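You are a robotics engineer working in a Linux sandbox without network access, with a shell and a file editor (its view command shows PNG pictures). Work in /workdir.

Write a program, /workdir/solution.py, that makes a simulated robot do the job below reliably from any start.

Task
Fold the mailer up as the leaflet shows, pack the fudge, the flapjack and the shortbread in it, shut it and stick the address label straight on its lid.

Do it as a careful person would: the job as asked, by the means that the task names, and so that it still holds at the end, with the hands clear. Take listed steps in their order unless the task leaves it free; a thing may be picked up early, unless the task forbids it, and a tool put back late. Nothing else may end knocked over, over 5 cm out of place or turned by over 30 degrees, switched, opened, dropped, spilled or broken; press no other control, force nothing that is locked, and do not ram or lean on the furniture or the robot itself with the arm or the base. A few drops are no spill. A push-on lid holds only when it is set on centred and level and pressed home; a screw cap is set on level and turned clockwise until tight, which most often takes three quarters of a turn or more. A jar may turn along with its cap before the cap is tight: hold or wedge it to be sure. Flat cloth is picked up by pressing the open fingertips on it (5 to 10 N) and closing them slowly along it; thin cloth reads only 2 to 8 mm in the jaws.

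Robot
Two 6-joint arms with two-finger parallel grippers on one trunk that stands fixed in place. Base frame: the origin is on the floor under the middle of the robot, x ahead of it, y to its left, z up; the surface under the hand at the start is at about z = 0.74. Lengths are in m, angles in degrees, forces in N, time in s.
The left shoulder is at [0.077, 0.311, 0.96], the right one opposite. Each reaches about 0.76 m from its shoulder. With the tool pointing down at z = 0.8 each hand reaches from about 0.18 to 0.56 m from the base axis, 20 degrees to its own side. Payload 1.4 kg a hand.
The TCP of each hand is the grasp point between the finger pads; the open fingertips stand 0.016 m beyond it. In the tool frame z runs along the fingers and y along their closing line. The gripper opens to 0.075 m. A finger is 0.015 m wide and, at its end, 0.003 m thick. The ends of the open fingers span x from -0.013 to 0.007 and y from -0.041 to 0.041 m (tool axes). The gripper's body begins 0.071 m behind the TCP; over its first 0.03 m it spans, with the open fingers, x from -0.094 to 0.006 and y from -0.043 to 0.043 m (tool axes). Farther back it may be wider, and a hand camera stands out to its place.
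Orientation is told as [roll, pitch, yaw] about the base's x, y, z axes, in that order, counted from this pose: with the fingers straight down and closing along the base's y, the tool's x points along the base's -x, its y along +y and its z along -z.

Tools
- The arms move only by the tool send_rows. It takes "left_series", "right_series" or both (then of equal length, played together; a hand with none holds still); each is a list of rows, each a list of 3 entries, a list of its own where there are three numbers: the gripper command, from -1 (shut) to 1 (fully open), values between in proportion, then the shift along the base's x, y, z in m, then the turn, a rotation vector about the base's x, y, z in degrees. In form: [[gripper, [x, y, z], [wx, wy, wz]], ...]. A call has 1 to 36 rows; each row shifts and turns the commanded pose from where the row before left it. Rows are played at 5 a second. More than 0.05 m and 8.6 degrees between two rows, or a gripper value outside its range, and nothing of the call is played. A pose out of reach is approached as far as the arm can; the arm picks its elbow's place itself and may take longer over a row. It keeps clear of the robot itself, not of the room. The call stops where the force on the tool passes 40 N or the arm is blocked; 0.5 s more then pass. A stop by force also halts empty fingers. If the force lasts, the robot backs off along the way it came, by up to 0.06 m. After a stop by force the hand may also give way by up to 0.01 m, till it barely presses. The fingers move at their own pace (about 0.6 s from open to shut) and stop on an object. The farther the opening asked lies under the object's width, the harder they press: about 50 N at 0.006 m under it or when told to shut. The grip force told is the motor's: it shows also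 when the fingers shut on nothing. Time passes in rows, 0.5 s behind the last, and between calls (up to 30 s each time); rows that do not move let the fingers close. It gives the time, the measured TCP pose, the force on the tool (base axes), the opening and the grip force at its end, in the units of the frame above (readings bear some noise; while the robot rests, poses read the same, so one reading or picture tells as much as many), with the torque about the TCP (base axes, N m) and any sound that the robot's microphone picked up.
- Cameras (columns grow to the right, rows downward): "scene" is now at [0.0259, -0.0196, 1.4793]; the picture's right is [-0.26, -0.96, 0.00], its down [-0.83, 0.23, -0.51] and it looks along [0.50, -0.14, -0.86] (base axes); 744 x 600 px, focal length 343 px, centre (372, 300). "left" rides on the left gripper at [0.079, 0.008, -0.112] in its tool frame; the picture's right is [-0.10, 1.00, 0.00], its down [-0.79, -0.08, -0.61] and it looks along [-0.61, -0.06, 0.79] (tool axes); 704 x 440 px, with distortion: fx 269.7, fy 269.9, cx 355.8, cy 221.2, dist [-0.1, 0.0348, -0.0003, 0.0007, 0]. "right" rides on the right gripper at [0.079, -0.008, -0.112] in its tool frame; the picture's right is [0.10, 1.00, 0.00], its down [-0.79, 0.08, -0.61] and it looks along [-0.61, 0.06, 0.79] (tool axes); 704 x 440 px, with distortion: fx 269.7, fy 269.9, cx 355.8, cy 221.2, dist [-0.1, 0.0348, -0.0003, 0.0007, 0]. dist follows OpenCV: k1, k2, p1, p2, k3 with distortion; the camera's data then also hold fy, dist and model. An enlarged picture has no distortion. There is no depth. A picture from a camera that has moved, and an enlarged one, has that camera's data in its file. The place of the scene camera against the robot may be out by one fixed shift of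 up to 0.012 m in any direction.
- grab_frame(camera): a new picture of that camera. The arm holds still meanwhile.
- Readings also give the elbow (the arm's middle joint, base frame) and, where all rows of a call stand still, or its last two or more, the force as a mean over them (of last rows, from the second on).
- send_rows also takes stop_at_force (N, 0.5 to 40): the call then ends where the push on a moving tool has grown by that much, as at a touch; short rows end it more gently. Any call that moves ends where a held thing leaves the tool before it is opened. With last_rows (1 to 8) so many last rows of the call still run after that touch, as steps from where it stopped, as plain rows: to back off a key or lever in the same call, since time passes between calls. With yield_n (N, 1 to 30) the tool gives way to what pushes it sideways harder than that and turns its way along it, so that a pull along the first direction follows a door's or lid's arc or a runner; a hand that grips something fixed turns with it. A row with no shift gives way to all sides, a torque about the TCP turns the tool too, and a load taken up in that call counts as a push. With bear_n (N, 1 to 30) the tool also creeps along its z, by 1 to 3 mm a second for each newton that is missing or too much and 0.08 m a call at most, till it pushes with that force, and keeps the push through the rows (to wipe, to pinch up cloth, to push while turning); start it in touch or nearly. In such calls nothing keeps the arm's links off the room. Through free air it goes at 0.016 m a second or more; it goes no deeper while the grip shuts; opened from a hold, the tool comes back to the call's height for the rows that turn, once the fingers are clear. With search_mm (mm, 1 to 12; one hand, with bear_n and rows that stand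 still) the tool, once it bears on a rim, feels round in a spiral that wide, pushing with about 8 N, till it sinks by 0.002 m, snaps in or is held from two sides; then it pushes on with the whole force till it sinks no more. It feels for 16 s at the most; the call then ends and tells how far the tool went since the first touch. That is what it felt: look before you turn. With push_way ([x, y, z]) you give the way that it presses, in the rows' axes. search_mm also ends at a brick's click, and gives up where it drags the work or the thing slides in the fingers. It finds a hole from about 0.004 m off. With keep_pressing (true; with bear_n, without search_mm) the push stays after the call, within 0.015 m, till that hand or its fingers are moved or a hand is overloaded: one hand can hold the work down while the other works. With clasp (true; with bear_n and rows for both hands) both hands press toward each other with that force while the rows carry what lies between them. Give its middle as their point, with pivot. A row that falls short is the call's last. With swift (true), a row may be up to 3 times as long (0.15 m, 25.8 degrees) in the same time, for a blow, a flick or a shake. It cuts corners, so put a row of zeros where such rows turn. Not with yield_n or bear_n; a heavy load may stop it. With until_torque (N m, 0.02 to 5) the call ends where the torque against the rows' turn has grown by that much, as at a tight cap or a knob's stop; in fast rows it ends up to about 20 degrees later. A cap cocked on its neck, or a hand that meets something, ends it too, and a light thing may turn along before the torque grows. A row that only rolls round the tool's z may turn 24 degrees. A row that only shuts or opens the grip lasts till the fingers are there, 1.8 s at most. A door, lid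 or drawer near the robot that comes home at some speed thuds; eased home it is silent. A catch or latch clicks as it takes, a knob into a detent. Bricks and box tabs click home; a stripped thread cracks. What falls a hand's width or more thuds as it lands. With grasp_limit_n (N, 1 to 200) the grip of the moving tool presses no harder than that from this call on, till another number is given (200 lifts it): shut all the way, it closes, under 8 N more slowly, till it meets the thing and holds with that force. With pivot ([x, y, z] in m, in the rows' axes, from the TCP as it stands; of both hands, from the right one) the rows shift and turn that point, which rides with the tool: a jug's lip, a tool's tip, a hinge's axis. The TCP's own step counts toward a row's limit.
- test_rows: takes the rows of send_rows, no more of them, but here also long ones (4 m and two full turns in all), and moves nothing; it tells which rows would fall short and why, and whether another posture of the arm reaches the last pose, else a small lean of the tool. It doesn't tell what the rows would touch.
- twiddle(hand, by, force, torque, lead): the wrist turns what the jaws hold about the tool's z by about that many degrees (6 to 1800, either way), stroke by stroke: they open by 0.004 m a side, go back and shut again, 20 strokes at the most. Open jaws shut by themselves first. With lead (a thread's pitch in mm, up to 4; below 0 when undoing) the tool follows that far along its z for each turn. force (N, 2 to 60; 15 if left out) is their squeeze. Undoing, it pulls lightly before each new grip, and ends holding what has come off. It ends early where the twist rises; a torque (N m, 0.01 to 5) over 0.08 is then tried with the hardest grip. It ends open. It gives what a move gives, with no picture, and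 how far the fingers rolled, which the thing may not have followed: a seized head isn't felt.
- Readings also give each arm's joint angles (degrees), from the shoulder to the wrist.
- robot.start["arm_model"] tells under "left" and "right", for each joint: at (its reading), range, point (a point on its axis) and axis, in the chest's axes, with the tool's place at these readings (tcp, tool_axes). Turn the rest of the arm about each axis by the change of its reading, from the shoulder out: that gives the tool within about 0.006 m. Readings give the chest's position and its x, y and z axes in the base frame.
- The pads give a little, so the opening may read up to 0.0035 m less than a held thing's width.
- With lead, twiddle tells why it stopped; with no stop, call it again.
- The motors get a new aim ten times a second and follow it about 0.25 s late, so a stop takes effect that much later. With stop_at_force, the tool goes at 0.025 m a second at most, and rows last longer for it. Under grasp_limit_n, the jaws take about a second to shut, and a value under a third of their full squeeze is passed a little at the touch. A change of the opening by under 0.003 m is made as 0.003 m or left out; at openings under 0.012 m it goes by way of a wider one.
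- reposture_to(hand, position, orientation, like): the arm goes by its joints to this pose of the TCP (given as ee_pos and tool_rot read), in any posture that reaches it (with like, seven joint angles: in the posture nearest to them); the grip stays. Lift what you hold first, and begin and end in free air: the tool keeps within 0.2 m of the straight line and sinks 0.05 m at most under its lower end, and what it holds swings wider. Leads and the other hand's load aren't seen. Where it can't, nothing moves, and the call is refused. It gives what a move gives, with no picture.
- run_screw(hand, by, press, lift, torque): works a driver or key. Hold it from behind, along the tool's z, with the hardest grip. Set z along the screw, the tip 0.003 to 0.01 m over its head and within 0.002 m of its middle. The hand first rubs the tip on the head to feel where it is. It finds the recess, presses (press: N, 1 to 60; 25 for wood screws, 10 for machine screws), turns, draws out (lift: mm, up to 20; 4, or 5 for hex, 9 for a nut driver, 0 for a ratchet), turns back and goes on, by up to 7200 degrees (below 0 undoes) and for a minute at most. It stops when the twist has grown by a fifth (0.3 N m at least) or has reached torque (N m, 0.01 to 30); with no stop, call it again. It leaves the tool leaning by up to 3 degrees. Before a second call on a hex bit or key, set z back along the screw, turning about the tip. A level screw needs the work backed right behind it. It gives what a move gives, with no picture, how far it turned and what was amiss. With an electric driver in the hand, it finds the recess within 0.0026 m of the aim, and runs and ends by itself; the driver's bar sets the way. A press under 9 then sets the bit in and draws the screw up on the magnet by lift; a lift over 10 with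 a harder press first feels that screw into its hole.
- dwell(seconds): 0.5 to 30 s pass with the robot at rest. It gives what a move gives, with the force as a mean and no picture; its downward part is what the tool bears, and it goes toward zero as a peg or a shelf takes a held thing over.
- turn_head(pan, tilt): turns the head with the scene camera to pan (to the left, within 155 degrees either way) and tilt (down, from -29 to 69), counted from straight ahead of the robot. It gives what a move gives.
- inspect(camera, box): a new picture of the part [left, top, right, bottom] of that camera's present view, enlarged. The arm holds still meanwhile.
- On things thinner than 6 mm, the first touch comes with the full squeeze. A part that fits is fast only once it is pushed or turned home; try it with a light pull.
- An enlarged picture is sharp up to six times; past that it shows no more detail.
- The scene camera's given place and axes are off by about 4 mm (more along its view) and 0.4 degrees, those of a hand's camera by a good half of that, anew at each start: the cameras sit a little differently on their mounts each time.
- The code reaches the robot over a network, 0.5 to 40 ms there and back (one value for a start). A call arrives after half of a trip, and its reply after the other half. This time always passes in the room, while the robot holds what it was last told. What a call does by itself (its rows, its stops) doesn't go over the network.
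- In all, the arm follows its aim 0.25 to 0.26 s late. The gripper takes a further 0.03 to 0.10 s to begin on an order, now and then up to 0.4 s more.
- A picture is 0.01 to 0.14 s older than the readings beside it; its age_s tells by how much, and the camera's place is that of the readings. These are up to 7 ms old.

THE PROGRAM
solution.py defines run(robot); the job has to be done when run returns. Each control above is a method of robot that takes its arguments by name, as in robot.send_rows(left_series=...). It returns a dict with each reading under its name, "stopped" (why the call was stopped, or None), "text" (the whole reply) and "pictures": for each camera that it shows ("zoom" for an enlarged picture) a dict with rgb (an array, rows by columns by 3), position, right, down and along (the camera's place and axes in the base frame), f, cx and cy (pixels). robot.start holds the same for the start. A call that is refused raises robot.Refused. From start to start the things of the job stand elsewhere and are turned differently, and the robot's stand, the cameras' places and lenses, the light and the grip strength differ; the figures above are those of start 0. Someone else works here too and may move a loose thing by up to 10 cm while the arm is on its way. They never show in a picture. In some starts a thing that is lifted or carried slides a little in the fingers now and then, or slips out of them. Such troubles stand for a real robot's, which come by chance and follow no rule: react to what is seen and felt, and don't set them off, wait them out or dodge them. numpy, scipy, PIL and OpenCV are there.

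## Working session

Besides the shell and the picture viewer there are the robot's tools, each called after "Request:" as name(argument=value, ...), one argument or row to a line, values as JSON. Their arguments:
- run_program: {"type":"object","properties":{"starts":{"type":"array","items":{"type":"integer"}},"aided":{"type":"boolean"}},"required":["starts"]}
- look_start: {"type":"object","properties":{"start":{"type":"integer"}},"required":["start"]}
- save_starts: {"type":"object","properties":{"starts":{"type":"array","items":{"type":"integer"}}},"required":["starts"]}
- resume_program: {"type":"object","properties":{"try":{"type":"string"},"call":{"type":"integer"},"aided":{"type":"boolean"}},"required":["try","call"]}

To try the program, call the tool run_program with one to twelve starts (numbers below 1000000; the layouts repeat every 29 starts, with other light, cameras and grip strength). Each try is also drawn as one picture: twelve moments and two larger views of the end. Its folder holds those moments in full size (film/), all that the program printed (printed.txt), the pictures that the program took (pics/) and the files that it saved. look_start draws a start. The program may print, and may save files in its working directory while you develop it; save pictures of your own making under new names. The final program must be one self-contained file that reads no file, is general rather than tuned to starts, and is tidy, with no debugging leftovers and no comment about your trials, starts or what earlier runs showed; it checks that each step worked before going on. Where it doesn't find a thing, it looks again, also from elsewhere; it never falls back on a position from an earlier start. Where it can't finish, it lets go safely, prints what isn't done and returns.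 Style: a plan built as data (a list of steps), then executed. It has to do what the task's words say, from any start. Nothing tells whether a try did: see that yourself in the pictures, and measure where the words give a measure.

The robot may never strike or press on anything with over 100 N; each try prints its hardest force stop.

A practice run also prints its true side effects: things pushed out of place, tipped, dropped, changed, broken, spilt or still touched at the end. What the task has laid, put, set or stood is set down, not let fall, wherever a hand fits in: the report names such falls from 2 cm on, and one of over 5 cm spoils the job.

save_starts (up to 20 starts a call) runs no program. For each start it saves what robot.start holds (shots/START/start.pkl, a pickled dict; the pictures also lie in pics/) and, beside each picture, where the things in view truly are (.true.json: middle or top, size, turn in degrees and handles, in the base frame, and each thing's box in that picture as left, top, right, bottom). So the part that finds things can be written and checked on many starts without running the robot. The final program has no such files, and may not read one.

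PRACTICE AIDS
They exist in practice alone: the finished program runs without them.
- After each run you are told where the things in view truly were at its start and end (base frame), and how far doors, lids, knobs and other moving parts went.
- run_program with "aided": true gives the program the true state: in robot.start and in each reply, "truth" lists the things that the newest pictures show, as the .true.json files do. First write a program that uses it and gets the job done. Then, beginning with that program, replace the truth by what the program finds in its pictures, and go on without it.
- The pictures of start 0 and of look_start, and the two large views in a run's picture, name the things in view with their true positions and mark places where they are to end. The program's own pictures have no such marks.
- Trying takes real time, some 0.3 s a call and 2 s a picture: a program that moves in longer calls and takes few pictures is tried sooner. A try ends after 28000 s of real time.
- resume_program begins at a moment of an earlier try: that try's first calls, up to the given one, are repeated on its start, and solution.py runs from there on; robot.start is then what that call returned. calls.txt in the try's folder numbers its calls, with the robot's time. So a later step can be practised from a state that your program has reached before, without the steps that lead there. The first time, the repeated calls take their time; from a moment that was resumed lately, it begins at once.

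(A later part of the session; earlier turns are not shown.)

```bash
cd /workdir && ./lf 087_start10 | grep -v 'q0\.[0-4]' | grep -v -E 'withdraw|park' | cut -c1-150 | sed -n 2,75p
```

```text
 fit (348.2 21.7|-94.1) q0.69 x~1.7 y~2.5
cal (array([1.3, -0.2, 0.5, -1.8, -1.9, 2.1]), array([-2.2, 3.1, -3.1, -0.1, -0 , -0.1])) (array([-0.4, -0.3, 0.6, -2.6, 1.3, -0.9]), array([0.3, 0.5,
22 26s stand_aside:753 l [-0.4 -3.4 0.6][-0.3 0.5 -0.2] F[7 -3 -6] w0.0/45 r [-2.7 0.4 0.4][0.2 -0.3 -0.2] F[-4 -4 -4] w0.0/45 M(353 26 0|-94) 
 find_sweet fudge (array([331.1, 337.4, 756 ]), 91, 1.2)
 find_sweet fudge (array([330.3, 336.3, 756 ]), 88, 0.5)
 find_sweet flapjack (array([416.8, 338.4, 756 ]), 92, 1.4)
 find_sweet flapjack (array([416.9, 338 , 756 ]), 92, 0.9)
 find_sweet shortbread (array([504.5, 340.3, 756 ]), 95, 1.9)
 find_sweet shortbread (array([504.1, 340.2, 756 ]), 94, 0.9)
 find_label (array([343.8, -321.8, 815 ]), -16, 0.9)
 find_label (array([344.3, -322 , 815 ]), -16, 0.8)
== saved 00 at call 31 28s M(353 26 0|-94) 
 fit (360.4 27.7|-93.6) q0.69 
34 32s drag:953 l [-1.4 4.3 3.5][0.1 -0.1 0.2] F[-1 0 3] w74.7/0 M(353 26 0|-94) 
35 35s drag:954 l [-15.9 -13.3 0.8][-2.1 3.2 0.3] F[-6 -12 15] w74.3/0 M(373 14 0|-94) 
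36 36s drag:955 l [-3.8 0.4 -2.4][0 0.3 0 ] F[0 0 -2] w74.7/0 M(374 13 0|-94) 
 fit (380.9 15.1|-93.7) q0.69 
40 43s hover_over_front:970 l [0.2 1.8 2.6][0.2 0.2 0.4] F[-2 -2 2] w74.7/0 M(374 13 0|-94) 
 fit (381.1 15.1|-93.7) q0.69 
 fit (380.5 11.2|-93.8) front=3 q0.52 
 fit (380.5 11.2|-93.8) front=3 q0.52 
 fit (380.6 11.2|-93.7) front=4 q0.52 
43 44s tip_front:984 l [-0.4 1.7 5 ][0.4 0.1 0.2] F[0 1 3] w74.7/0 M(374 13 0|-94) 
45 47s tip_front:986 l [-0.6 -2 0.1][-0.8 -0.2 0.8] F[-2 3 19] w74.3/0 M(374 13 1|-94) 
46 49s tip_front:987 l [-0.5 -4.5 -0.2][-0.9 -0.2 0.8] F[-1 0 20] w63.9/9 M(371 14 1|-94) 
47 52s tip_front:990 l [-3 -0.5 -2.7][-0.3 0.5 0.2] F[-1 -1 18] w45.3/0 M(369 14 1|-93) 
48 54s tip_front:996 l [-1 -0.7 -3 ][-0.6 -0.1 -0.3] F[0 0 -1] w75.0/0 M(369 14 1|-93) 
 fit (376.6 11.4|-93.1) front=3 q0.50 
 fit (376.5 11.4|-93.1) front=3 q0.50 
 fit (376.6 11.4|-93.1) front=4 q0.50 
50 56s tip_front:984 l [-1.2 1.1 3.6][-0 -0.4 -0.2] F[1 3 4] w75.0/0 M(369 14 1|-93) 
52 58s tip_front:986 l [-2.1 -0.8 0.4][-1.2 -0.4 1.8] F[-2 4 19] w74.5/0 M(369 14 1|-93) 
53 60s tip_front:987 l [-0.5 -5.1 0 ][-1.6 -0.7 1.5] F[-1 -1 22] w61.2/9 M(367 14 1|-93) 
54 63s tip_front:990 l [-3 -2.4 -2.5][-0.1 1 0.3] F[1 -2 15] w42.8/0 M(366 14 1|-93) 
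55 65s tip_front:996 l [2.7 -0.3 -1.5][-0 -0.1 0.2] F[0 2 -1] w74.5/0 M(366 14 1|-93) 
 fit (372.9 11.4|-92.6) front=4 q0.51 
 fit (372.9 11.4|-92.6) front=4 q0.51 
 fit (372.9 11.4|-92.7) front=4 q0.51 
57 67s tip_front:984 l [0.8 -0.5 3.4][-0 -0.1 -0.3] F[2 3 0] w74.5/0 M(366 14 1|-93) 
59 69s tip_front:986 l [-3.1 -1 0 ][-0.8 -0.1 1.6] F[-1 2 21] w74.3/0 M(366 15 1|-93) 
60 71s tip_front:987 l [-2.3 -2.9 -0.1][-0.9 -0.1 1.4] F[-2 -2 23] w65.1/10 M(364 15 1|-93) 
61 74s tip_front:990 l [-5 -4.1 -0.5][-0.2 1 0.8] F[0 -4 19] w64.9/9 M(364 15 1|-93) front=13
62 77s tip_front:990 l [-4.9 1.4 -3.5][0.2 1.2 0.2] F[0 0 17] w44.6/0 M(362 15 1|-92) 
63 79s tip_front:996 l [-0.3 -0.9 -1.6][-0.2 -0.1 0.3] F[0 1 -1] w74.7/0 M(362 15 1|-92) 
 fit (369.1 12.2|-92.1) front=4 q0.52 
 fit (369.0 12.1|-92.1) front=3 q0.52 
 fit (369.1 12.2|-92.1) front=4 q0.52 
65 81s tip_front:984 l [0.5 1.7 4.7][0 -0.3 -0.1] F[2 1 3] w74.7/0 M(362 15 1|-92) 
69 STOP stopped in row 4 (left hand): the force on the tool passed its limit a
69 85s tip_front:986 l [-1.7 -2.3 -1.5][-0.5 0.3 0.1] F[-1 0 2] w74.7/0 M(362 15 1|-92) 
!! step 1 raise the front wall [('raise_front', 1006), ('tip_front', 986), ('move', 1741), ('move', 666)] Trouble('the arm was stopped: stopped in row
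 fit (369.3 16.9|-92.1) q0.69 bearL~1.8 bearR~1.9
 fit (369.3 16.9|-92.1) q0.69 bearL~1.8 bearR~1.9
 fit (369.1 16.9|-92.1) q0.69 bearL~1.8 bearR~1.9
 fit (369.0 16.9|-92.1) front=2 q0.69 bearL~1.8 bearR~1.9
 fit (369.1 17.0|-92.2) front=42 q0.56 front~2.2 bearL~1.8 bearR~1.9
 fit (369.2 16.9|-92.1) front=65 q0.64 front~6.0 bearL~1.8 bearR~1.9
 fit (369.1 16.8|-92.1) front=2 q0.69 
80 99s drag:953 l [1.4 3.2 0.9][0.3 0.1 0.2] F[-3 -4 3] w75.0/0 M(362 15 1|-92) 
81 101s drag:954 l [-9.5 -9.9 0.2][-1.6 2.3 0.1] F[-2 -9 18] w74.3/0 M(376 9 0|-92) 
82 103s drag:955 l [0.6 0.4 -3.2][-0.2 0.4 0 ] F[0 0 -2] w75.0/0 M(376 9 0|-92) 
 fit (383.2 10.6|-92.1) front=2 q0.69 
86 109s hover_over_front:970 l [-1.2 0.8 0.8][0.3 0.2 0.3] F[0 1 0] w75.0/0 M(376 9 0|-92) 
 fit (383.3 10.5|-92.1) front=2 q0.69 
 fit (383.2 6.3|-92.1) front=3 q0.53 
 fit (383.2 6.3|-92.1) front=3 q0.53 
 fit (383.3 6.4|-92.1) front=4 q0.53 
89 111s tip_front:984 l [-1.9 2.6 0.7][0.2 0.2 0.2] F[1 0 2] w75.0/0 M(376 9 0|-92) 
91 114s tip_front:986 l [0.3 -3.2 0.3][-1 -0.5 0.7] F[-2 2 22] w74.5/0 M(376 9 1|-92) 
92 STOP stopped in row 6 (left hand): the force on the tool passed its limit a
92 115s tip_front:987 l [-2.3 -3 -2 ][-0.7 0.5 0.1] F[-1 0 0] w61.4/0 M(377 8 1|-92) 
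!! step 1 raise the front wall [('raise_front', 1006), ('tip_front', 987), ('move', 1741), ('move', 666)] Trouble('the arm was stopped: stopped in row
 fit (383.9 9.8|-91.7) front=2 q0.69 bearL~1.8 bearR~1.8
 fit (383.9 9.8|-91.7) q0.69 bearL~1.8 bearR~1.8
```

```bash
cd /workdir && ./lf 087_start10 | grep -v -E 'fit|withdraw|park' | cut -c1-250 | awk '/!! step 1/{f++} f>=2' | head -24; echo; ./lf 087_start11 | grep -v -E 'fit|withdraw|park|find_' | cut -c1-170 | sed -n 5,60p
```

```text
!! step 1 raise the front wall [('raise_front', 1006), ('tip_front', 987), ('move', 1741), ('move', 666)] Trouble('the arm was stopped: stopped in row 6 (left hand): the force on the tool passed its limit at 40 N (the readings are from after the stop
103 129s hover_over_front:970 l [-1.8 -0.4 4.4][0.3 0.2 0.4] F[0 0 3] w74.7/0 M(377 8 0|-92) 
106 131s tip_front:984 l [-1.3 3 2.2][0.4 0.2 0.2] F[0 0 2] w74.7/0 M(377 8 0|-92) 
109 135s tip_front:986 l [-0.9 -4.3 -0.7][-1 -0.4 0.3] F[-1 6 18] w74.3/0 M(377 8 1|-92) 
110 136s tip_front:987 l [0.1 -3.7 0.3][-0.8 -0.6 0.4] F[0 0 20] w62.6/10 M(374 8 1|-92) 
111 140s tip_front:990 l [-1.2 -2.7 -2.2][0 0.6 -0 ] F[0 1 16] w45.8/0 M(373 9 1|-92) 
112 142s tip_front:996 l [1.6 -3 -0.9][-0.5 -0.3 -0.5] F[1 1 -2] w74.7/0 M(373 9 1|-92) 
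114 143s tip_front:984 l [1.3 -1.2 2.9][-0 -0.2 -0.3] F[-1 0 3] w74.7/0 M(373 9 1|-92) 
117 147s tip_front:986 l [-4.9 -0.3 0.3][-1.3 -0.5 2 ] F[-3 6 24] w74.3/0 M(373 9 1|-92) 
118 148s tip_front:987 l [-2.6 -3.6 0.4][-1.7 -0.9 1.6] F[-3 -1 23] w63.3/11 M(370 9 1|-91) 
119 152s tip_front:990 l [-5.2 -0.4 -2.5][0.2 1.1 0.6] F[-1 0 18] w44.6/0 M(369 9 1|-91) 
120 154s tip_front:996 l [-2 1 -2.2][-0.1 -0.1 0.1] F[1 2 -2] w74.5/0 M(369 9 1|-91) 
122 155s tip_front:984 l [-0.6 1.3 2.9][-0 -0.3 -0.2] F[1 3 2] w74.5/0 M(369 9 1|-91) 
124 158s tip_front:986 l [-0.9 -1.3 -0.8][-1 -0.2 1.1] F[1 4 20] w74.3/0 M(369 9 1|-91) 
125 160s tip_front:987 l [-0.2 -3.5 -0.4][-1 -0.6 1.2] F[-3 -5 24] w63.0/14 M(367 9 1|-91) 
126 163s tip_front:990 l [-1.8 -6 0.2][-0.5 0.8 0.7] F[0 -4 19] w62.8/12 M(367 9 1|-91) front=14
127 166s tip_front:990 l [-2.5 -1 -3.1][0.4 1.3 -0.1] F[-1 -1 16] w43.5/0 M(366 10 1|-90) 
128 168s tip_front:996 l [3.4 0.9 -3.1][-0.1 0 0.1] F[1 2 -1] w74.5/0 M(366 9 1|-90) 
130 170s tip_front:984 l [3.4 1.7 2.7][-0.1 -0.4 -0.2] F[4 4 -1] w74.5/0 M(366 9 1|-90) 
133 173s tip_front:986 l [-2.5 -3.2 -2.1][-0.7 0.5 0.1] F[-3 3 24] w74.1/0 left hand out of reach, approached as far as the arm can: row 1 (row 1: the arm would meet the robot's body; short by 0.032 m and 5.0 degrees) M(366 9 1|-90) 
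!! step 1 raise the front wall [('raise_front', 1006), ('tip_front', 986), ('move', 1741), ('move', 666)] Trouble('the arm was stopped: out of reach')
GAVE UP at 1

34 31s drag:953 r [2.4 -0.2 3.1][0.3 0 -0.5] F[0 0 2] w74.9/0 M(342 -106 0|-85) 
35 34s drag:954 r [12.1 -14.8 0.7][-2.8 -2.3 -0.2] F[3 -9 16] w74.1/0 M(368 -94 0|-85) 
36 35s drag:955 r [2.6 1.1 -3.9][-0.5 -0.6 -0.4] F[1 -1 -4] w74.9/0 M(368 -94 0|-85) 
40 41s drag:953 r [1.5 2.1 3.2][0.4 -0.1 -0.3] F[0 0 2] w74.6/0 M(368 -94 0|-85) 
41 43s drag:954 r [13.4 -32.7 2.7][-6.8 -3.5 -0.2] F[2 -10 20] w73.6/0 M(373 -92 0|-85) 
42 45s drag:955 r [1.9 -1.9 -2.8][-0.8 -0.2 -0.3] F[0 -2 -3] w74.6/0 M(373 -92 0|-85) 
46 50s hover_over_front:970 r [2.3 2.9 3 ][0.2 -0.1 -0.2] F[0 1 1] w74.9/0 M(373 -92 0|-85) 
49 52s tip_front:984 r [2.5 2.2 2.5][0.4 -0 -0.1] F[1 1 3] w74.9/0 M(373 -92 0|-85) 
51 STOP stopped in row 4 (right hand): the force on the tool passed its limit 
51 54s tip_front:986 r [1.1 -2.2 -1.1][-0.5 -0.2 -0.1] F[1 0 1] w74.9/0 M(373 -92 0|-85) 
!! step 1 raise the front wall [('raise_front', 1006), ('tip_front', 986), ('move', 1741), ('move', 666)] Trouble('the arm was stopped: stopped in row 4 (right hand): the
62 67s hover_over_front:970 r [0.2 1.9 1.8][0.7 -0.1 -0.2] F[0 0 2] w74.9/0 M(373 -92 0|-85) 
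65 69s tip_front:984 r [1.5 1.3 1.7][0.6 -0.1 -0.1] F[0 -1 4] w74.9/0 M(373 -92 0|-85) 
69 74s tip_front:986 r [1.2 -2.4 -0.2][-0.8 0.1 -0.6] F[0 0 16] w74.6/0 M(373 -92 1|-85) 
70 75s tip_front:987 r [1.2 -4.2 -0.6][-0.9 0.1 -0.7] F[1 0 18] w64.5/10 M(370 -93 1|-86) 
71 79s tip_front:990 r [2.7 -6.9 -0.8][-0.8 -1.2 -0.2] F[-1 -4 18] w64.5/10 M(371 -93 0|-86) front=14
72 82s tip_front:990 r [2.9 -3.3 -3.4][-0.6 -1 0.2] F[0 -1 13] w45.5/0 M(368 -93 1|-86) 
73 84s tip_front:996 r [-2.1 3.9 1.1][0.3 0.5 0.1] F[0 3 0] w74.6/0 M(368 -93 1|-86) 
75 85s tip_front:984 r [-0.8 2.2 2.7][0.4 0.2 0.1] F[1 1 2] w74.6/0 M(368 -93 1|-86) 
77 STOP stopped in row 4 (right hand): the force on the tool passed its limit 
77 87s tip_front:986 r [1.1 -2.3 -1.1][-0.5 -0.2 -0.1] F[1 0 1] w74.6/0 M(368 -93 1|-86) 
!! step 1 raise the front wall [('raise_front', 1006), ('tip_front', 986), ('move', 1741), ('move', 666)] Trouble('the arm was stopped: stopped in row 4 (right hand): the
88 100s drag:953 r [0.5 2 3.7][0.3 0 -0.4] F[0 -3 3] w74.9/0 M(368 -93 1|-86) 
89 103s drag:954 r [11.7 -30.1 2 ][-5.7 -3 -0.1] F[0 -11 19] w73.8/0 M(376 -90 0|-86) 
90 105s drag:955 r [-0.9 -2.6 -3.3][-0.7 -0 -0.1] F[0 1 -2] w74.9/0 M(377 -90 0|-86) 
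94 110s hover_over_front:970 r [1.4 0.8 0.6][0.3 -0.3 -0.7] F[2 0 1] w74.9/0 M(377 -90 0|-86) 
97 112s tip_front:984 r [0.5 2.4 1.6][0.4 -0 -0.4] F[0 1 5] w74.9/0 M(377 -90 0|-86) 
99 114s tip_front:986 r [2.1 -3 -1 ][-1 -0 -1] F[2 2 19] w74.6/0 M(377 -90 1|-86) 
100 116s tip_front:987 r [1.7 -4.4 -0.8][-0.9 -0 -1 ] F[2 -1 21] w65.3/10 M(374 -90 1|-86) 
101 120s tip_front:990 r [3.7 -6.6 -1.2][-0.7 -1 -0.4] F[0 -3 17] w65.0/8 M(374 -90 1|-86) front=14
102 122s tip_front:990 r [3.5 -1.2 -4.2][0.1 -1.1 0.4] F[0 2 14] w42.9/0 M(372 -91 1|-87) 
103 124s tip_front:996 r [-0.9 -0 -1.2][-0.2 0.3 0.4] F[0 2 -2] w74.9/0 M(372 -91 1|-87) 
105 126s tip_front:984 r [-0.1 1 1.5][0.3 0.3 0.2] F[0 -1 3] w74.9/0 M(372 -91 1|-87) 
107 129s tip_front:986 r [3.7 -2.3 -0.6][-1.5 -0.2 -2.3] F[4 2 23] w74.6/0 M(372 -91 1|-87) 
108 130s tip_front:987 r [2.8 -6.4 -1.5][-2 -0.2 -2.2] F[1 -3 23] w64.5/11 M(368 -91 1|-87) 
109 134s tip_front:990 r [4.7 -8.8 -0.9][-1.8 -1.6 -1 ] F[1 -2 19] w64.2/11 M(368 -91 1|-87) front=15
110 137s tip_front:990 r [4.8 -4.7 -3.9][-0.8 -1.6 -0 ] F[0 0 13] w44.7/0 M(365 -92 1|-88) 
111 139s tip_front:996 r [-2.2 -0.1 -1.7][-0.3 0.2 -0.1] F[-1 5 -1] w74.9/0 M(365 -92 1|-88) 
113 140s tip_front:984 r [-1.9 2.4 1.7][0.3 0.6 0.2] F[2 2 5] w74.9/0 M(365 -92 1|-88) 
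116 143s tip_front:986 r [1.7 -3.1 -1.5][-0.7 -0.3 -0.1] F[0 2 17] w74.4/0 right hand out of reach, approached as far as the arm can: row 1 (row 1: the arm would meet the
!! step 1 raise the front wall [('raise_front', 1006), ('tip_front', 986), ('move', 1741), ('move', 666)] Trouble('the arm was stopped: out of reach')
GAVE UP at 1
```

```bash
cd /workdir && wc -l src/*.py && cat e.py && cat mk && ls | head -80
```

```text
  209 src/a_arm.py
  338 src/b_vis.py
  331 src/c_rig.py
  817 src/d_job.py
  110 src/dev.py
 1805 total
TRIES=3
#!/usr/bin/env python3
"""mk [RUN STATE]: builds the development solution.py, optionally from a saved state"""
import os,sys,glob,base64,pickle
st=None
if len(sys.argv)>2:
    d=glob.glob(f'/workdir/runs/{sys.argv[1]}*/state_{sys.argv[2]}.pkl')[0]; b=open(d,'rb').read(); st=base64.b64encode(b).decode(); print('resume',d.split('/')[3],pickle.loads(b)[0])
open('/workdir/solution.py','w').write(''.join(open('/workdir/'+f).read() for f in('src/a_arm.py','src/b_vis.py','src/c_rig.py','src/d_job.py','src/dev.py',os.environ.get('E','e.py')))+'\nSTATE=%r\nFIRST=%d\n'%(st,int(sys.argv[3]) if len(sys.argv)>3 else int(sys.argv[2])+1 if st and sys.argv[2].isdigit() else 0))
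chk.py
d.py
dry.py
e.py
e2.py
fitarm.py
fitbody.py
geo.py
kin.py
lay.py
lay2.py
lf
lg
lg2
lib0.py
lib1.py
lk
lp
lq
lt
mall
mk
mock.py
mont.py
ops.py
pics
pk.py
rect.py
runs
shots
sm
solution.py
spheres.npy
src
src_v1
src_v2
src_v3
st.py
start0
t1.py
t10.py
t11.py
t12.py
t13.py
t14.py
t15.py
t16.py
t17.py
t18.py
t19.py
t2.py
t20.py
t21.py
t22.py
t23.py
t24.py
t3.py
t4.py
t5.py
t6.py
t7.py
t8.py
t9.py
tail.py
vis.py
vt.py
```

```bash
cd /workdir && cat src/a_arm.py
```

```text
"""Folds a roll-end mailer, packs three sweets in it, shuts it and labels it.

Lengths are in mm, angles in degrees, forces in N. The mailer's own frame has its origin under the
middle of its base, X to the right, Y toward the lid and Z up.
"""
import copy
import re
from collections import namedtuple
from contextlib import suppress

import cv2
import numpy as np
from scipy.spatial.transform import Rotation

X, Y, Z = np.eye(3)
SIDE = {'left': -1, 'right': 1}
OTHER = {'left': 'right', 'right': 'left'}


class Trouble(Exception):
    """A step did not work."""


def V(*values):
    return np.array(values, float)


def sin(degrees):
    return np.sin(np.radians(degrees))


def cos(degrees):
    return np.cos(np.radians(degrees))


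def atan(y, x):
    return np.degrees(np.arctan2(y, x))


def norm(v):
    return float(np.linalg.norm(v))


def unit(v):
    return np.asarray(v, float) / norm(v)


def cross(a, b):
    return V(a[1] * b[2] - a[2] * b[1], a[2] * b[0] - a[0] * b[2], a[0] * b[1] - a[1] * b[0])


def spin(axis, degrees):
    k = np.array([[0, -axis[2], axis[1]], [axis[2], 0, -axis[0]], [-axis[1], axis[0], 0]])
    return np.eye(3) + sin(degrees) * k + (1 - cos(degrees)) * k @ k


def Rw(vector):
    return Rotation.from_rotvec(vector, degrees=True).as_matrix()


def wof(R):
    return Rotation.from_matrix(R).as_rotvec(degrees=True)


def axes(z, x):
    """Tool axes with the fingers along z and the hand's camera toward x."""
    z = unit(z)
    x = unit(x - z * (x @ z))
    return np.c_[x, cross(z, x), z]


# ---------------------------------------------------------------- the arms
UPPER_ARM, FOREARM, WRIST, HAND, HAND_OFFSET = 264, 252.2, 73.9, 166.1, 44.7
JOINT_RANGE = np.array([[-148, 173], [-88, 118], [2, 175], [-87, 87], [3, 177], [-117, 117]])
SERVO = V(80, 80, 80, 20, 10, 10) * 1e3 * np.pi / 180      # N mm for each degree of lag
GEARS = V(40, 40, 40, 2.5, 2.5, 2.5) * 1e3                 # N mm for each degree that the motors do not read
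STRETCH = 14                                               # this near its full reach the arm is not where it reads
TRUNK = V(164, 869)                                        # the hands keep ahead of this x or above this z
UPRIGHT = np.diag([-1., 1, -1])                            # the tool's axes where its readings are zero
TIP = V(-2, 0, 16)
OPEN = 75


def arm_shape(hand, p, R):
    """Joint angles, spare reach, and a point and an axis for each joint, with the TCP at p."""
    s, z = SIDE[hand], R[:, 2]
    root, knuckle = V(60, -300 * s, 960), p - z * HAND - R[:, 0] * HAND_OFFSET
    pan = atan(knuckle[1] - root[1], knuckle[0] - root[0])
    ahead, left = V(cos(pan), sin(pan), 0), V(-sin(pan), cos(pan), 0)
    u = unit(z - left * (z @ left))
    shoulder, wrist = root + 20 * ahead, knuckle - u * WRIST
    r, height = (wrist - shoulder) @ ahead, wrist[2] - shoulder[2]
    spare = UPPER_ARM + FOREARM - np.hypot(r, height)
    span = min(np.hypot(r, height), UPPER_ARM + FOREARM - 1e-3)
    rise = atan(height, r) + np.degrees(np.arccos(np.clip((UPPER_ARM ** 2 + span ** 2 - FOREARM ** 2) / (2 * UPPER_ARM * span), -1, 1)))
    elbow = shoulder + UPPER_ARM * (ahead * cos(rise) + Z * sin(rise))
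    dip = atan(elbow[2] - wrist[2], (wrist - elbow) @ ahead)
    k = cross(u, left)
    joints = V(s * pan, 90 - rise, 13.8 + rise + dip, atan(-u[2], u @ ahead) - dip - 13.76,
               90 - s * np.degrees(np.arcsin(np.clip(z @ left, -1, 1))), s * atan(R[:, 0] @ cross(k, z), -R[:, 0] @ k))
    return joints, spare, np.array([root, shoulder, elbow, wrist, knuckle, knuckle]), np.array([Z, left, left, left, k, z])


def jacobian(hand, p, R, point):
    """Shift of the point and turn of the tool for a degree of each joint."""
    _, _, points, directions = arm_shape(hand, p, R)
    return np.r_[np.cross(directions, point - points).T * np.pi / 180, directions.T]


def bent(hand, p, R, change):
    """The pose after each joint has turned by so many degrees."""
    _, _, points, directions = arm_shape(hand, p, R)
    for point, direction, angle in reversed(list(zip(points, directions, change))):
        turn = spin(direction, angle)
        p, R = point + turn @ (p - point), turn @ R
    return p, R


class Aim(namedtuple('Aim', 'point R width at force', defaults=(0, TIP, np.zeros(3)))):
    """The tool's point `at` is to lie at `point`, with axes R and that opening, and to push with `force`."""

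    def tcp(self):
        return self.point - self.R @ self.at

    def about(self, at):
        return self._replace(point=self.tcp() + self.R @ at, at=at)

    def moved(self, by, **changes):
        return self._replace(point=self.point + by, **changes)

    def toward(self, other, u):
        start = self.about(other.at)
        return Aim(start.point + u * (other.point - start.point), Rw(u * wof(other.R @ self.R.T)) @ self.R,
                   self.width + u * (other.width - self.width), other.at, self.force + u * (other.force - self.force))


class Arm:
    """Keeps apart where a hand truly is, what its motors read and what they are told."""

    def __init__(self, hand, reading):
        self.hand = hand
        self.offsets, self.mount, self.trim = np.zeros(6), np.zeros(6), np.zeros(6)
        self.aim = Aim(np.zeros(3), np.eye(3), reading[hand + '_gripper_width'] * 1e3)
        self.take(reading)
        self.rebase()
        self.relax()

    def take(self, reading):
        turn = Rotation.from_euler('xyz', reading[self.hand + '_tool_rot'], degrees=True).as_matrix()
        self.read = np.array(reading[self.hand + '_ee_pos']) * 1e3, turn @ UPRIGHT
        self.width = reading[self.hand + '_gripper_width'] * 1e3
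        self.squeeze = reading[self.hand + '_grasp_force']
        self.force = np.array(reading[self.hand + '_force'])
        self.joints = list(reading[self.hand + '_joint angles'])

    def rebase(self):
        """After a stop the motors are told about what they read."""
        self.told, self.adrift = self.read, True

    def relax(self):
        self.aim, self.trim = self.now()._replace(force=np.zeros(3)), np.zeros(6)

    def torques(self, aim):
        return jacobian(self.hand, aim.tcp(), aim.R, aim.point)[:3].T @ aim.force * 180 / np.pi

    def now(self, at=None):
        """Where the hand truly is."""
        at = self.aim.at if at is None else at
        load = self.torques(self.aim) / GEARS if self.aim.force.any() else 0
        p, R = bent(self.hand, *self.read, self.offsets - load)
        return self.aim._replace(point=p + R @ at, R=R, at=at)

    def order(self, aim):
        """The pose to tell the motors, so that the hand truly meets the aim and pushes as it says; the wrist may give up a few degrees."""
        s = SIDE[self.hand]
        p, R = bent(self.hand, aim.tcp(), aim.R, self.trim - self.offsets + self.torques(aim) * (1 / SERVO + 1 / GEARS))
        for _ in range(3):
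            joints = arm_shape(self.hand, p, R)[0]
            over = np.clip(np.clip(joints, *JOINT_RANGE.T) - joints, -4, 4) * V(0, 0, 0, 1, -s, s)
            if over.any():
                eased = bent(self.hand, p, R, over)[1]
                p, R = p + (R - eased) @ aim.at, eased
        return p, R

    def ease(self, aim):
        """How far the aim lies inside the arm's reach, its joints' ranges and the room that the trunk leaves it; roughly in degrees."""
        p, R = self.order(aim)
        joints, spare, _, _ = arm_shape(self.hand, p, R)
        half = max(43, aim.width / 2 + 32)
        hull = p + np.array([(x, y, z) for x, y, z in ((-94, half, -71), (6, half, -71), (-94, 43, -101), (101, 16, -116)) for y in (y, -y)]) @ R.T
        return min((spare - STRETCH) / 2, (joints - JOINT_RANGE[:, 0]).min(), (JOINT_RANGE[:, 1] - joints).min(), (hull[:, ::2] - TRUNK).max(1).min() / 1.5)

    def between(self, a, b, u):
        """The aim part of the way from a to b. Wide turns go as the joints would, which keeps the wrist in its range."""
        aim, s = a.toward(b, u), SIDE[self.hand]
        if u < 1 and norm(wof(b.R @ a.R.T)) > 35:
            change = arm_shape(self.hand, b.tcp(), b.R)[0] - arm_shape(self.hand, a.tcp(), a.R)[0]
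            return aim._replace(R=bent(self.hand, a.tcp(), a.R, u * change * V(s, 1, 1, 1, -s, s))[1])
        return aim

    def miss(self):
        now = self.now()
        return np.r_[self.aim.point - now.point, wof(self.aim.R @ now.R.T)]

    def retrim(self):
        J = jacobian(self.hand, self.aim.tcp(), self.aim.R, self.aim.point) * V(1, 1, 1, 3, 3, 3)[:, None]
        self.trim = np.clip(self.trim + .8 * np.linalg.solve(J.T @ J + .2 * np.eye(6), J.T @ (self.miss() * V(1, 1, 1, 3, 3, 3))), -4, 4)
```

```bash
cd /workdir && cat src/c_rig.py
```

```text
class Frame:
    """The frame of a panel of the mailer: as the mailer's own while all lies flat, and folded along with the panel."""

    def __init__(self, box, panel='base'):
        self.R, middle = (each[NAMES.index(panel)] for each in place_panels(box))
        self.origin = middle - self.R[:, 2] * CARD / 2

    def out(self, aim):
        return aim._replace(point=self.origin + self.R @ aim.point, R=self.R @ aim.R, force=self.R @ aim.force)

    def into(self, aim):
        return aim._replace(point=(aim.point - self.origin) @ self.R, R=self.R.T @ aim.R, force=aim.force @ self.R)


def frame_at(x, y, yaw=-90):
    return Frame(dict(FLAT, x=x, y=y, yaw=yaw))


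ROOM = frame_at(0, 0)
Block = namedtuple('Block', 'middle way size')      # a thing that stands on the table; its size along its way, across it and up
# Hand poses for calibration: distance ahead, distance aside, height, lean aside, lean ahead, roll.
LOOKOUTS = ((410, 110, 145, 40, 10, 235), (340, 155, 125, 35, -20, 215), (420, 130, 130, -10, -10, 190),
            (385, 185, 130, 40, 10, 100), (310, 150, 145, 10, -25, 65))


class Rig:
    """Moves the hands and keeps track of the mailer."""

    def __init__(self, robot):
        self.robot = robot
        self.arm = {hand: Arm(hand, robot.start) for hand in SIDE}
        self.box, self.overview, self.scene_shift = None, None, np.zeros(6)
        self.grips, self.blocks, self.rolled, self.clicks = {}, [], [], 0

    @property
    def frame(self):
        return Frame(dict(self.box, z=0, roll=0, pitch=0))

    def on(self, panel, aim, **changes):
        """An aim at the flat blank, carried along with that panel."""
        return self.frame.into(Frame(dict(self.box, **changes), panel).out(aim))

    def aim(self, hand):
        return self.frame.into(self.arm[hand].aim)

    def now(self, hand, at=None):
        return self.frame.into(self.arm[hand].now(at))

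    def ease(self, hand, aims, frame=None):
        frame = frame or self.frame
        return min(self.arm[hand].ease(frame.out(aim)) for aim in aims)

    def outline(self):
        """Points on the mailer's edges, in its own frame."""
        Rs, ts = place_panels(dict(self.box, x=0, y=0, yaw=0))
        return (np.einsum('nij,nj->ni', Rs[EDGE_PANEL], EDGE_POINT) + ts[EDGE_PANEL] - TABLE * Z)[::2]

    def room(self, points, x, y, yaw=-90):
        """How near these points of the mailer's frame come to the other things, with the mailer at that place."""
        points, least = points @ spin(Z, yaw).T + V(x, y, 0), np.inf
        for middle, way, size in self.blocks:
            beside = abs((points - middle) @ np.c_[way, cross(Z, way)]) - size[:2] / 2
            least = min(least, np.maximum(beside.max(1), points[:, 2] - size[2]).min())
        return least

    def lane(self, x, wish, points=()):
        """The y near the wished one that leaves room for the mailer and for those points of its frame."""
        points = np.array([*self.outline(), *points])
        return float(min(range(-144, 164, 4), key=lambda y: 12 * max(0, 16 - self.room(points, x, y)) + abs(y - wish)))

    def waypoint(self, start, end):
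        """A place (x, y, yaw) between two others by which the mailer best passes the other things."""
        points = self.outline()

        def cost(via):
            places = [a + u * (b - a) for a, b in ((start, via), (via, end)) for u in (.33, .67, 1)]
            return sum(max(0, 8 - self.room(points, *place)) ** 2 for place in places) + norm(via - (start + end) / 2)

        vias = [start + (end - start) * V(.5, .5, turned) + V(ahead, aside, 0)
                for ahead in (0, -25, 25) for aside in (0, -20, 20, -45, 45) for turned in (.5, .15, .85)]
        return min((via for via in vias if via[0] >= min(start[0], end[0], 320)), key=cost)

    def take(self, reply):
        for arm in self.arm.values():
            arm.take(reply)
        self.clicks += str(reply.get('heard')).count('click')
        return reply

    def move(self, paths, frame=None, step=35, turn=7, rest=0, **options):
        """Leads each hand through its aims, both in time with each other; step and turn are the most for one row."""
        frame = frame or self.frame
        aims = {hand: [self.arm[hand].aim] for hand in paths}
        for k in range(max(map(len, paths.values()))):
            legs = {hand: (aims[hand][-1], frame.out(path[min(k, len(path) - 1)])) for hand, path in paths.items()}
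            count = int(np.ceil(max(max(norm(b.point - a.about(b.at).point) / step, norm(wof(b.R @ a.R.T)) / turn, .1) for a, b in legs.values())))
            for hand, (a, b) in legs.items():
                aims[hand] += [self.arm[hand].between(a, b, (j + 1) / count) for j in range(count)]
        queue = [dict(zip(aims, now)) for now in zip(*aims.values())][1:]
        queue += queue[-1:] * rest
        while queue:
            rows, done = self.rows(queue)
            reply = self.take(self.robot.send_rows(**{hand + '_series': [row[hand] for row in rows] for hand in queue[0]}, **options))
            stop = reply['stopped'] or ('out of reach' in reply['text'] and 'out of reach')
            if stop:
                row = re.search(r'row (\d+)', reply['text'])
                done = done[:int(row.group(1)) if row else 1]
            for hand, arm in self.arm.items():
                arm.aim = queue[done[-1]].get(hand, arm.aim)
                if stop:
                    arm.rebase()
                elif hand in queue[0]:
                    arm.told = arm.order(arm.aim)
            queue = queue[done[-1] + 1:]
            short = re.findall(r'short by ([\d.]+) m and ([\d.]+) deg', reply['text'])
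            slight = stop == 'out of reach' and short and (np.array(short, float) < (.008, 7)).all()
            if stop and not slight and 'left the tool' not in stop:
                for arm in self.arm.values():
                    arm.relax()
                raise Trouble('the arm was stopped: ' + stop)
        if any(not self.arm[hand].aim.width and not 1 < self.arm[hand].width < 6 for hand in self.grips):
            raise Trouble('the mailer is not in the jaws')

    def rows(self, queue):
        """The rows of one call that lead through the first aims of the queue, and the aim that each row leads to."""
        told, rows, done = {hand: self.arm[hand].told for hand in queue[0]}, [], []
        for k, aims in enumerate(queue):
            goal = {hand: self.arm[hand].order(aim) for hand, aim in aims.items()}
            steps = {hand: (goal[hand][0] - told[hand][0], wof(goal[hand][1] @ told[hand][1].T)) for hand in aims}
            parts = int(max(max(norm(shift) / 49, norm(swing) / 8.5) for shift, swing in steps.values())) + 1
            if len(rows) + parts > 36:
                break
            rows += [{hand: [float(np.clip(aims[hand].width / OPEN * 2 - 1, -1, 1)), (shift / parts / 1e3).tolist(), (swing / parts).tolist()]
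                      for hand, (shift, swing) in steps.items()}] * parts
            done += [k] * parts
            told = goal
        return rows, done

    def settle(self, *hands, within=1.5):
        """Takes out what the hands hang short of their aims."""
        for _ in range(3):
            off = [hand for hand in hands if norm(self.arm[hand].miss() * V(1, 1, 1, 2, 2, 2)) > within]
            if not off:
                return
            for hand in off:
                self.arm[hand].retrim()
            self.move({hand: [ROOM.into(self.arm[hand].aim)] for hand in off}, ROOM, rest=1)

    def forget_trim(self, *hands):
        for hand in hands:
            self.arm[hand].trim = np.zeros(6)

    def insist(self, hand, way, within=3, most=8, slacken=True):
        """Pushes harder, or less hard, along that way till the hand is level with its aim."""
        extra = 0
        for _ in range(4):
            short = (self.aim(hand).point - self.now(hand).point) @ way
            more = np.clip(extra + short * (.25 + .25 * way[2] ** 2), -most * slacken, most) - extra
            if abs(short) < within or abs(more) < .3:
                break
            extra, aims = extra + more, {each: [self.aim(each)] for each in SIDE}
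            try:
                self.move({hand: [self.aim(hand)._replace(force=self.aim(hand).force + more * way)]}, rest=1)
            except Trouble:
                return self.move(aims, rest=1)

    def check_card(self, what, *hands):
        """Makes sure that these hands have shut on card, and hard."""
        for wide in (14, 20, 14):
            weak = [hand for hand in hands if self.arm[hand].squeeze < 25]
            if weak:
                self.move({hand: [self.aim(hand)._replace(width=width) for width in (wide, wide, wide, 0)] for hand in weak}, rest=3, grasp_limit_n=200)
        if not all(1 < self.arm[hand].width < 5 and self.arm[hand].squeeze > 25 for hand in hands):
            raise Trouble(f'{what} is not firmly in the jaws')

    def attach(self, hand, panel):
        """Notes where the jaws have shut on an upright panel, and that the panel now lies between them."""
        held = Frame(self.box, panel)
        normal, now = held.R[:, 2] * V(1, 1, 0), self.arm[hand].now()
        self.shift(normal * (held.into(now).point[2] - CARD / 2) / (normal @ normal) @ self.frame.R)
        self.grips[hand] = panel, Frame(self.box, panel).into(now._replace(R=self.arm[hand].aim.R))

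    def carry(self, hand, **changes):
        return self.on(*self.grips[hand], **changes)

    def shift(self, by):
        self.box['x'], self.box['y'] = (self.frame.origin + self.frame.R @ by)[:2]

    def park(self, *hands):
        hands = hands or SIDE
        self.forget_trim(*hands)
        self.move({hand: [Aim(V(SIDE[hand] * 360, 290, 210), axes(-Z, V(SIDE[hand], -1, 0)))] for hand in hands}, ROOM)
        for hand in hands:
            if self.arm[hand].adrift:
                self.anchor(hand)

    def anchor(self, hand):
        """Tells the motors their pose outright, which clears what stops have added to the shifts."""
        arm, (p, R) = self.arm[hand], self.arm[hand].told
        turn = Rotation.from_matrix(R @ UPRIGHT).as_euler('xyz', degrees=True)
        with suppress(self.robot.Refused):
            self.take(self.robot.reposture_to(hand=hand, position=(p / 1e3).tolist(), orientation=turn.tolist(), like=arm.joints))
            arm.adrift = False

    def stand_aside(self, *hands):
        self.forget_trim(*hands)
        self.move({hand: [Aim(V(SIDE[hand] * 500, 210, 230), axes(-Z, V(SIDE[hand], -1, 0)))] for hand in hands}, ROOM)

    def withdraw(self):
        """Lets go, and takes the hands out of the work along their fingers."""
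        self.grips.clear()
        for hand, arm in self.arm.items():
            arm.relax()
            free = ROOM.into(arm.aim)._replace(width=max(arm.aim.width, min(arm.width + 16, OPEN)))
            out = free.moved(-70 * free.R[:, 2])
            for path in ([free] * 4, [out], [out.moved((210 - out.point[2]) * Z)]) * int(free.point[2] < 190):
                try:
                    self.move({hand: path}, ROOM, step=20)
                except Trouble:
                    with suppress(Trouble):
                        self.move({hand: [ROOM.into(arm.aim).moved(V(0, 20 * np.sign(450 - arm.aim.point[0]), 20))]}, ROOM)
        for hand in SIDE:
            with suppress(Trouble):
                self.park(hand)

    # ------------------------------------------------------------ looking
    def scene(self):
        self.overview = self.robot.grab_frame(camera='scene')['pictures']['scene']
        view = View(self.overview)
        view.move(self.scene_shift)
        return view

    def zoom(self, centre, radius):
        """An enlarged scene picture round that place of the base frame."""
        wide = View(self.overview)
        u, v = wide.project(centre)
        half = min(wide.f[0] * radius / ((centre - wide.eye) @ wide.R[2]), 290)
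        u, v = np.clip(u, half * 1.24, wide.rgb.shape[1] - half * 1.24), np.clip(v, half, wide.rgb.shape[0] - half)
        view = View(self.robot.inspect(camera='scene', box=[int(u - half * 1.24), int(v - half), int(u + half * 1.24), int(v + half)])['pictures']['zoom'])
        view.move(self.scene_shift)
        return view

    def hand_view(self, hand, corrected=True):
        view, arm = View(self.robot.grab_frame(camera=hand)['pictures'][hand]), self.arm[hand]
        if corrected:
            (p, R), now = arm.read, arm.now(np.zeros(3))
            view.eye = now.point + now.R @ ((view.eye - p) @ R + arm.mount[:3])
            view.R = view.R @ R @ Rw(arm.mount[3:]).T @ now.R.T
        return view

    def find_blank(self, **slack):
        box = {**FLAT, **(self.box or {}), **search_blank(self.scene())}
        view = self.zoom(Frame(box).out(Aim(V(0, 80, 0), np.eye(3))).point, 290)
        box, shift, share, _ = fit(view, box, dict(x=20, y=20, yaw=4, **slack), (12, 8, 5, 3, 1.5, 1.2))
        if share < .45:
            raise Trouble('the flat mailer is not to be seen')
        self.box, self.scene_shift = box, self.scene_shift + shift
        return share

    def look(self, guesses=({},), **slack):
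        """Brings the mailer's place and the named angles up to date from the scene camera, by the guess that fits best."""
        def best(places):
            view = self.zoom(Frame(places[0]).out(Aim(V(0, 40, 70), np.eye(3))).point, 250)
            return ranked(view, [dict(place, **guess) for place in places for guess in guesses], {'x': 10, 'y': 10, 'yaw': 3, **slack}, (12, 8, 5, 3, 1.5, 1.2))[0]

        box, share = best([self.box])
        if share < .52 and not self.grips:
            moved, better = best(self.places_round(dict(self.box, **guesses[0])))
            box, share = (moved, better) if better > share + .06 else (box, share)
        self.box = box
        return share

    def places_round(self, box):
        """The likeliest places of the mailer all round the one where it was."""
        view = self.zoom(self.frame.origin + self.frame.R @ V(0, 40, 70), 330)
        places = [dict(box, x=box['x'] + ahead, y=box['y'] + aside, yaw=box['yaw'] + turn)
                  for ahead in range(-105, 106, 35) for aside in range(-105, 106, 35) for turn in (-14, 0, 14)]
        return [place for place, _ in ranked(view, places, dict(x=25, y=25, yaw=8), (16, 10, 6, 3))[:4]]

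    def look_down(self, hand, guesses=({},), **slack):
        """As look, but with the hand's camera, if that sees enough."""
        box, share = ranked(self.hand_view(hand), [dict(self.box, **guess) for guess in guesses], {'x': 6, 'y': 6, 'yaw': 2, **slack}, (16, 10, 6, 3, 1.5, 1.2))[0]
        if share > .38:
            self.box = box

    def search(self, what, hand, finder, centre, radius):
        """Looks for a thing with the scene camera, and then from above with that hand's."""
        found = finder(self.scene(), centre, radius)
        found = found and finder(self.zoom(found.middle, 130), found.middle, 110)
        for ahead, aside in ((0, 0), (-90, 60), (40, -110)):
            if not found:
                self.move({hand: [Aim(V(-centre[1] + SIDE[hand] * aside, 400 + ahead, 200), spin(X, 10) @ axes(-Z, -Y), OPEN)]}, ROOM, rest=1)
                found = finder(self.hand_view(hand), centre, radius)
        if not found:
            raise Trouble(f'the {what} is not to be seen')
        return found

    def wait(self, seconds):
        self.take(self.robot.dwell(seconds=seconds))

    def calibrate(self):
        """Learns each joint's reading error, and where the cameras sit, from hand pictures of the flat mailer."""
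        weights, lines, values = V(1, 1, 1, 5, 5, 5), [], []
        centre = V(self.box['x'], self.box['y'], TABLE)
        for ahead, aside, height, lean, pitch, roll in LOOKOUTS:
            self.move({hand: [Aim(V(s * aside - .7 * self.box['y'], ahead, height),
                                  spin(Y, s * lean) @ spin(X, -pitch) @ axes(-Z, V(s * sin(roll), cos(roll), 0)), at=np.zeros(3))]
                       for hand, s in SIDE.items()}, ROOM, rest=1)
            for k, hand in enumerate(SIDE):
                view, (p, R) = self.hand_view(hand, False), self.arm[hand].read
                _, shift, share, doubt = fit(view, self.box, dict(ex=10, ey=10, ez=8, wx=4, wy=4, wz=4), (24, 16, 10, 10, 6, 6, 3, 3, 1.5, 1.2))
                if share > .42 and max(doubt.values()) < 2.5:
                    line = np.zeros((6, 27))
                    line[:, 12 * k:12 * k + 12] = np.c_[jacobian(hand, p, R, view.eye), np.kron(np.eye(2), R)]
                    line[:, 24:] = -np.c_[np.r_[X, 0, 0, 0], np.r_[Y, 0, 0, 0], np.r_[cross(Z, view.eye - centre) * np.pi / 180, Z]]
                    lines.append(line * weights[:, None])
                    values.append(shift * weights)
        A, b = np.array(lines), np.array(values)
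        spread = np.r_[np.tile([.6, .6, .6, 3, 3, 3, 2.5, 2.5, 2.5, .25, .25, .25], 2), 10, 10, .4]
        if min(A[:, 0, 0].astype(bool).sum(), A[:, 0, 12].astype(bool).sum()) < 4:
            raise Trouble('the hand cameras did not see the mailer')
        x = np.linalg.solve(np.einsum('nij,nik->jk', A, A) + np.diag(spread ** -2.), np.einsum('nij,ni->j', A, b))
        if np.sqrt(np.mean((A @ x - b) ** 2)) > 1.6:
            raise Trouble('the hand pictures do not agree')
        for k, arm in enumerate(self.arm.values()):
            arm.offsets, arm.mount = x[12 * k:12 * k + 6], x[12 * k + 6:12 * k + 12]
            arm.aim = arm.now()
        eye = View(self.overview).eye + self.scene_shift[:3]
        self.scene_shift += np.r_[V(*x[24:26], 0) + cross(Z, eye - centre) * np.radians(x[26]), 0, 0, x[26]]
        self.box.update(x=self.box['x'] + x[24], y=self.box['y'] + x[25], yaw=self.box['yaw'] + x[26])
```

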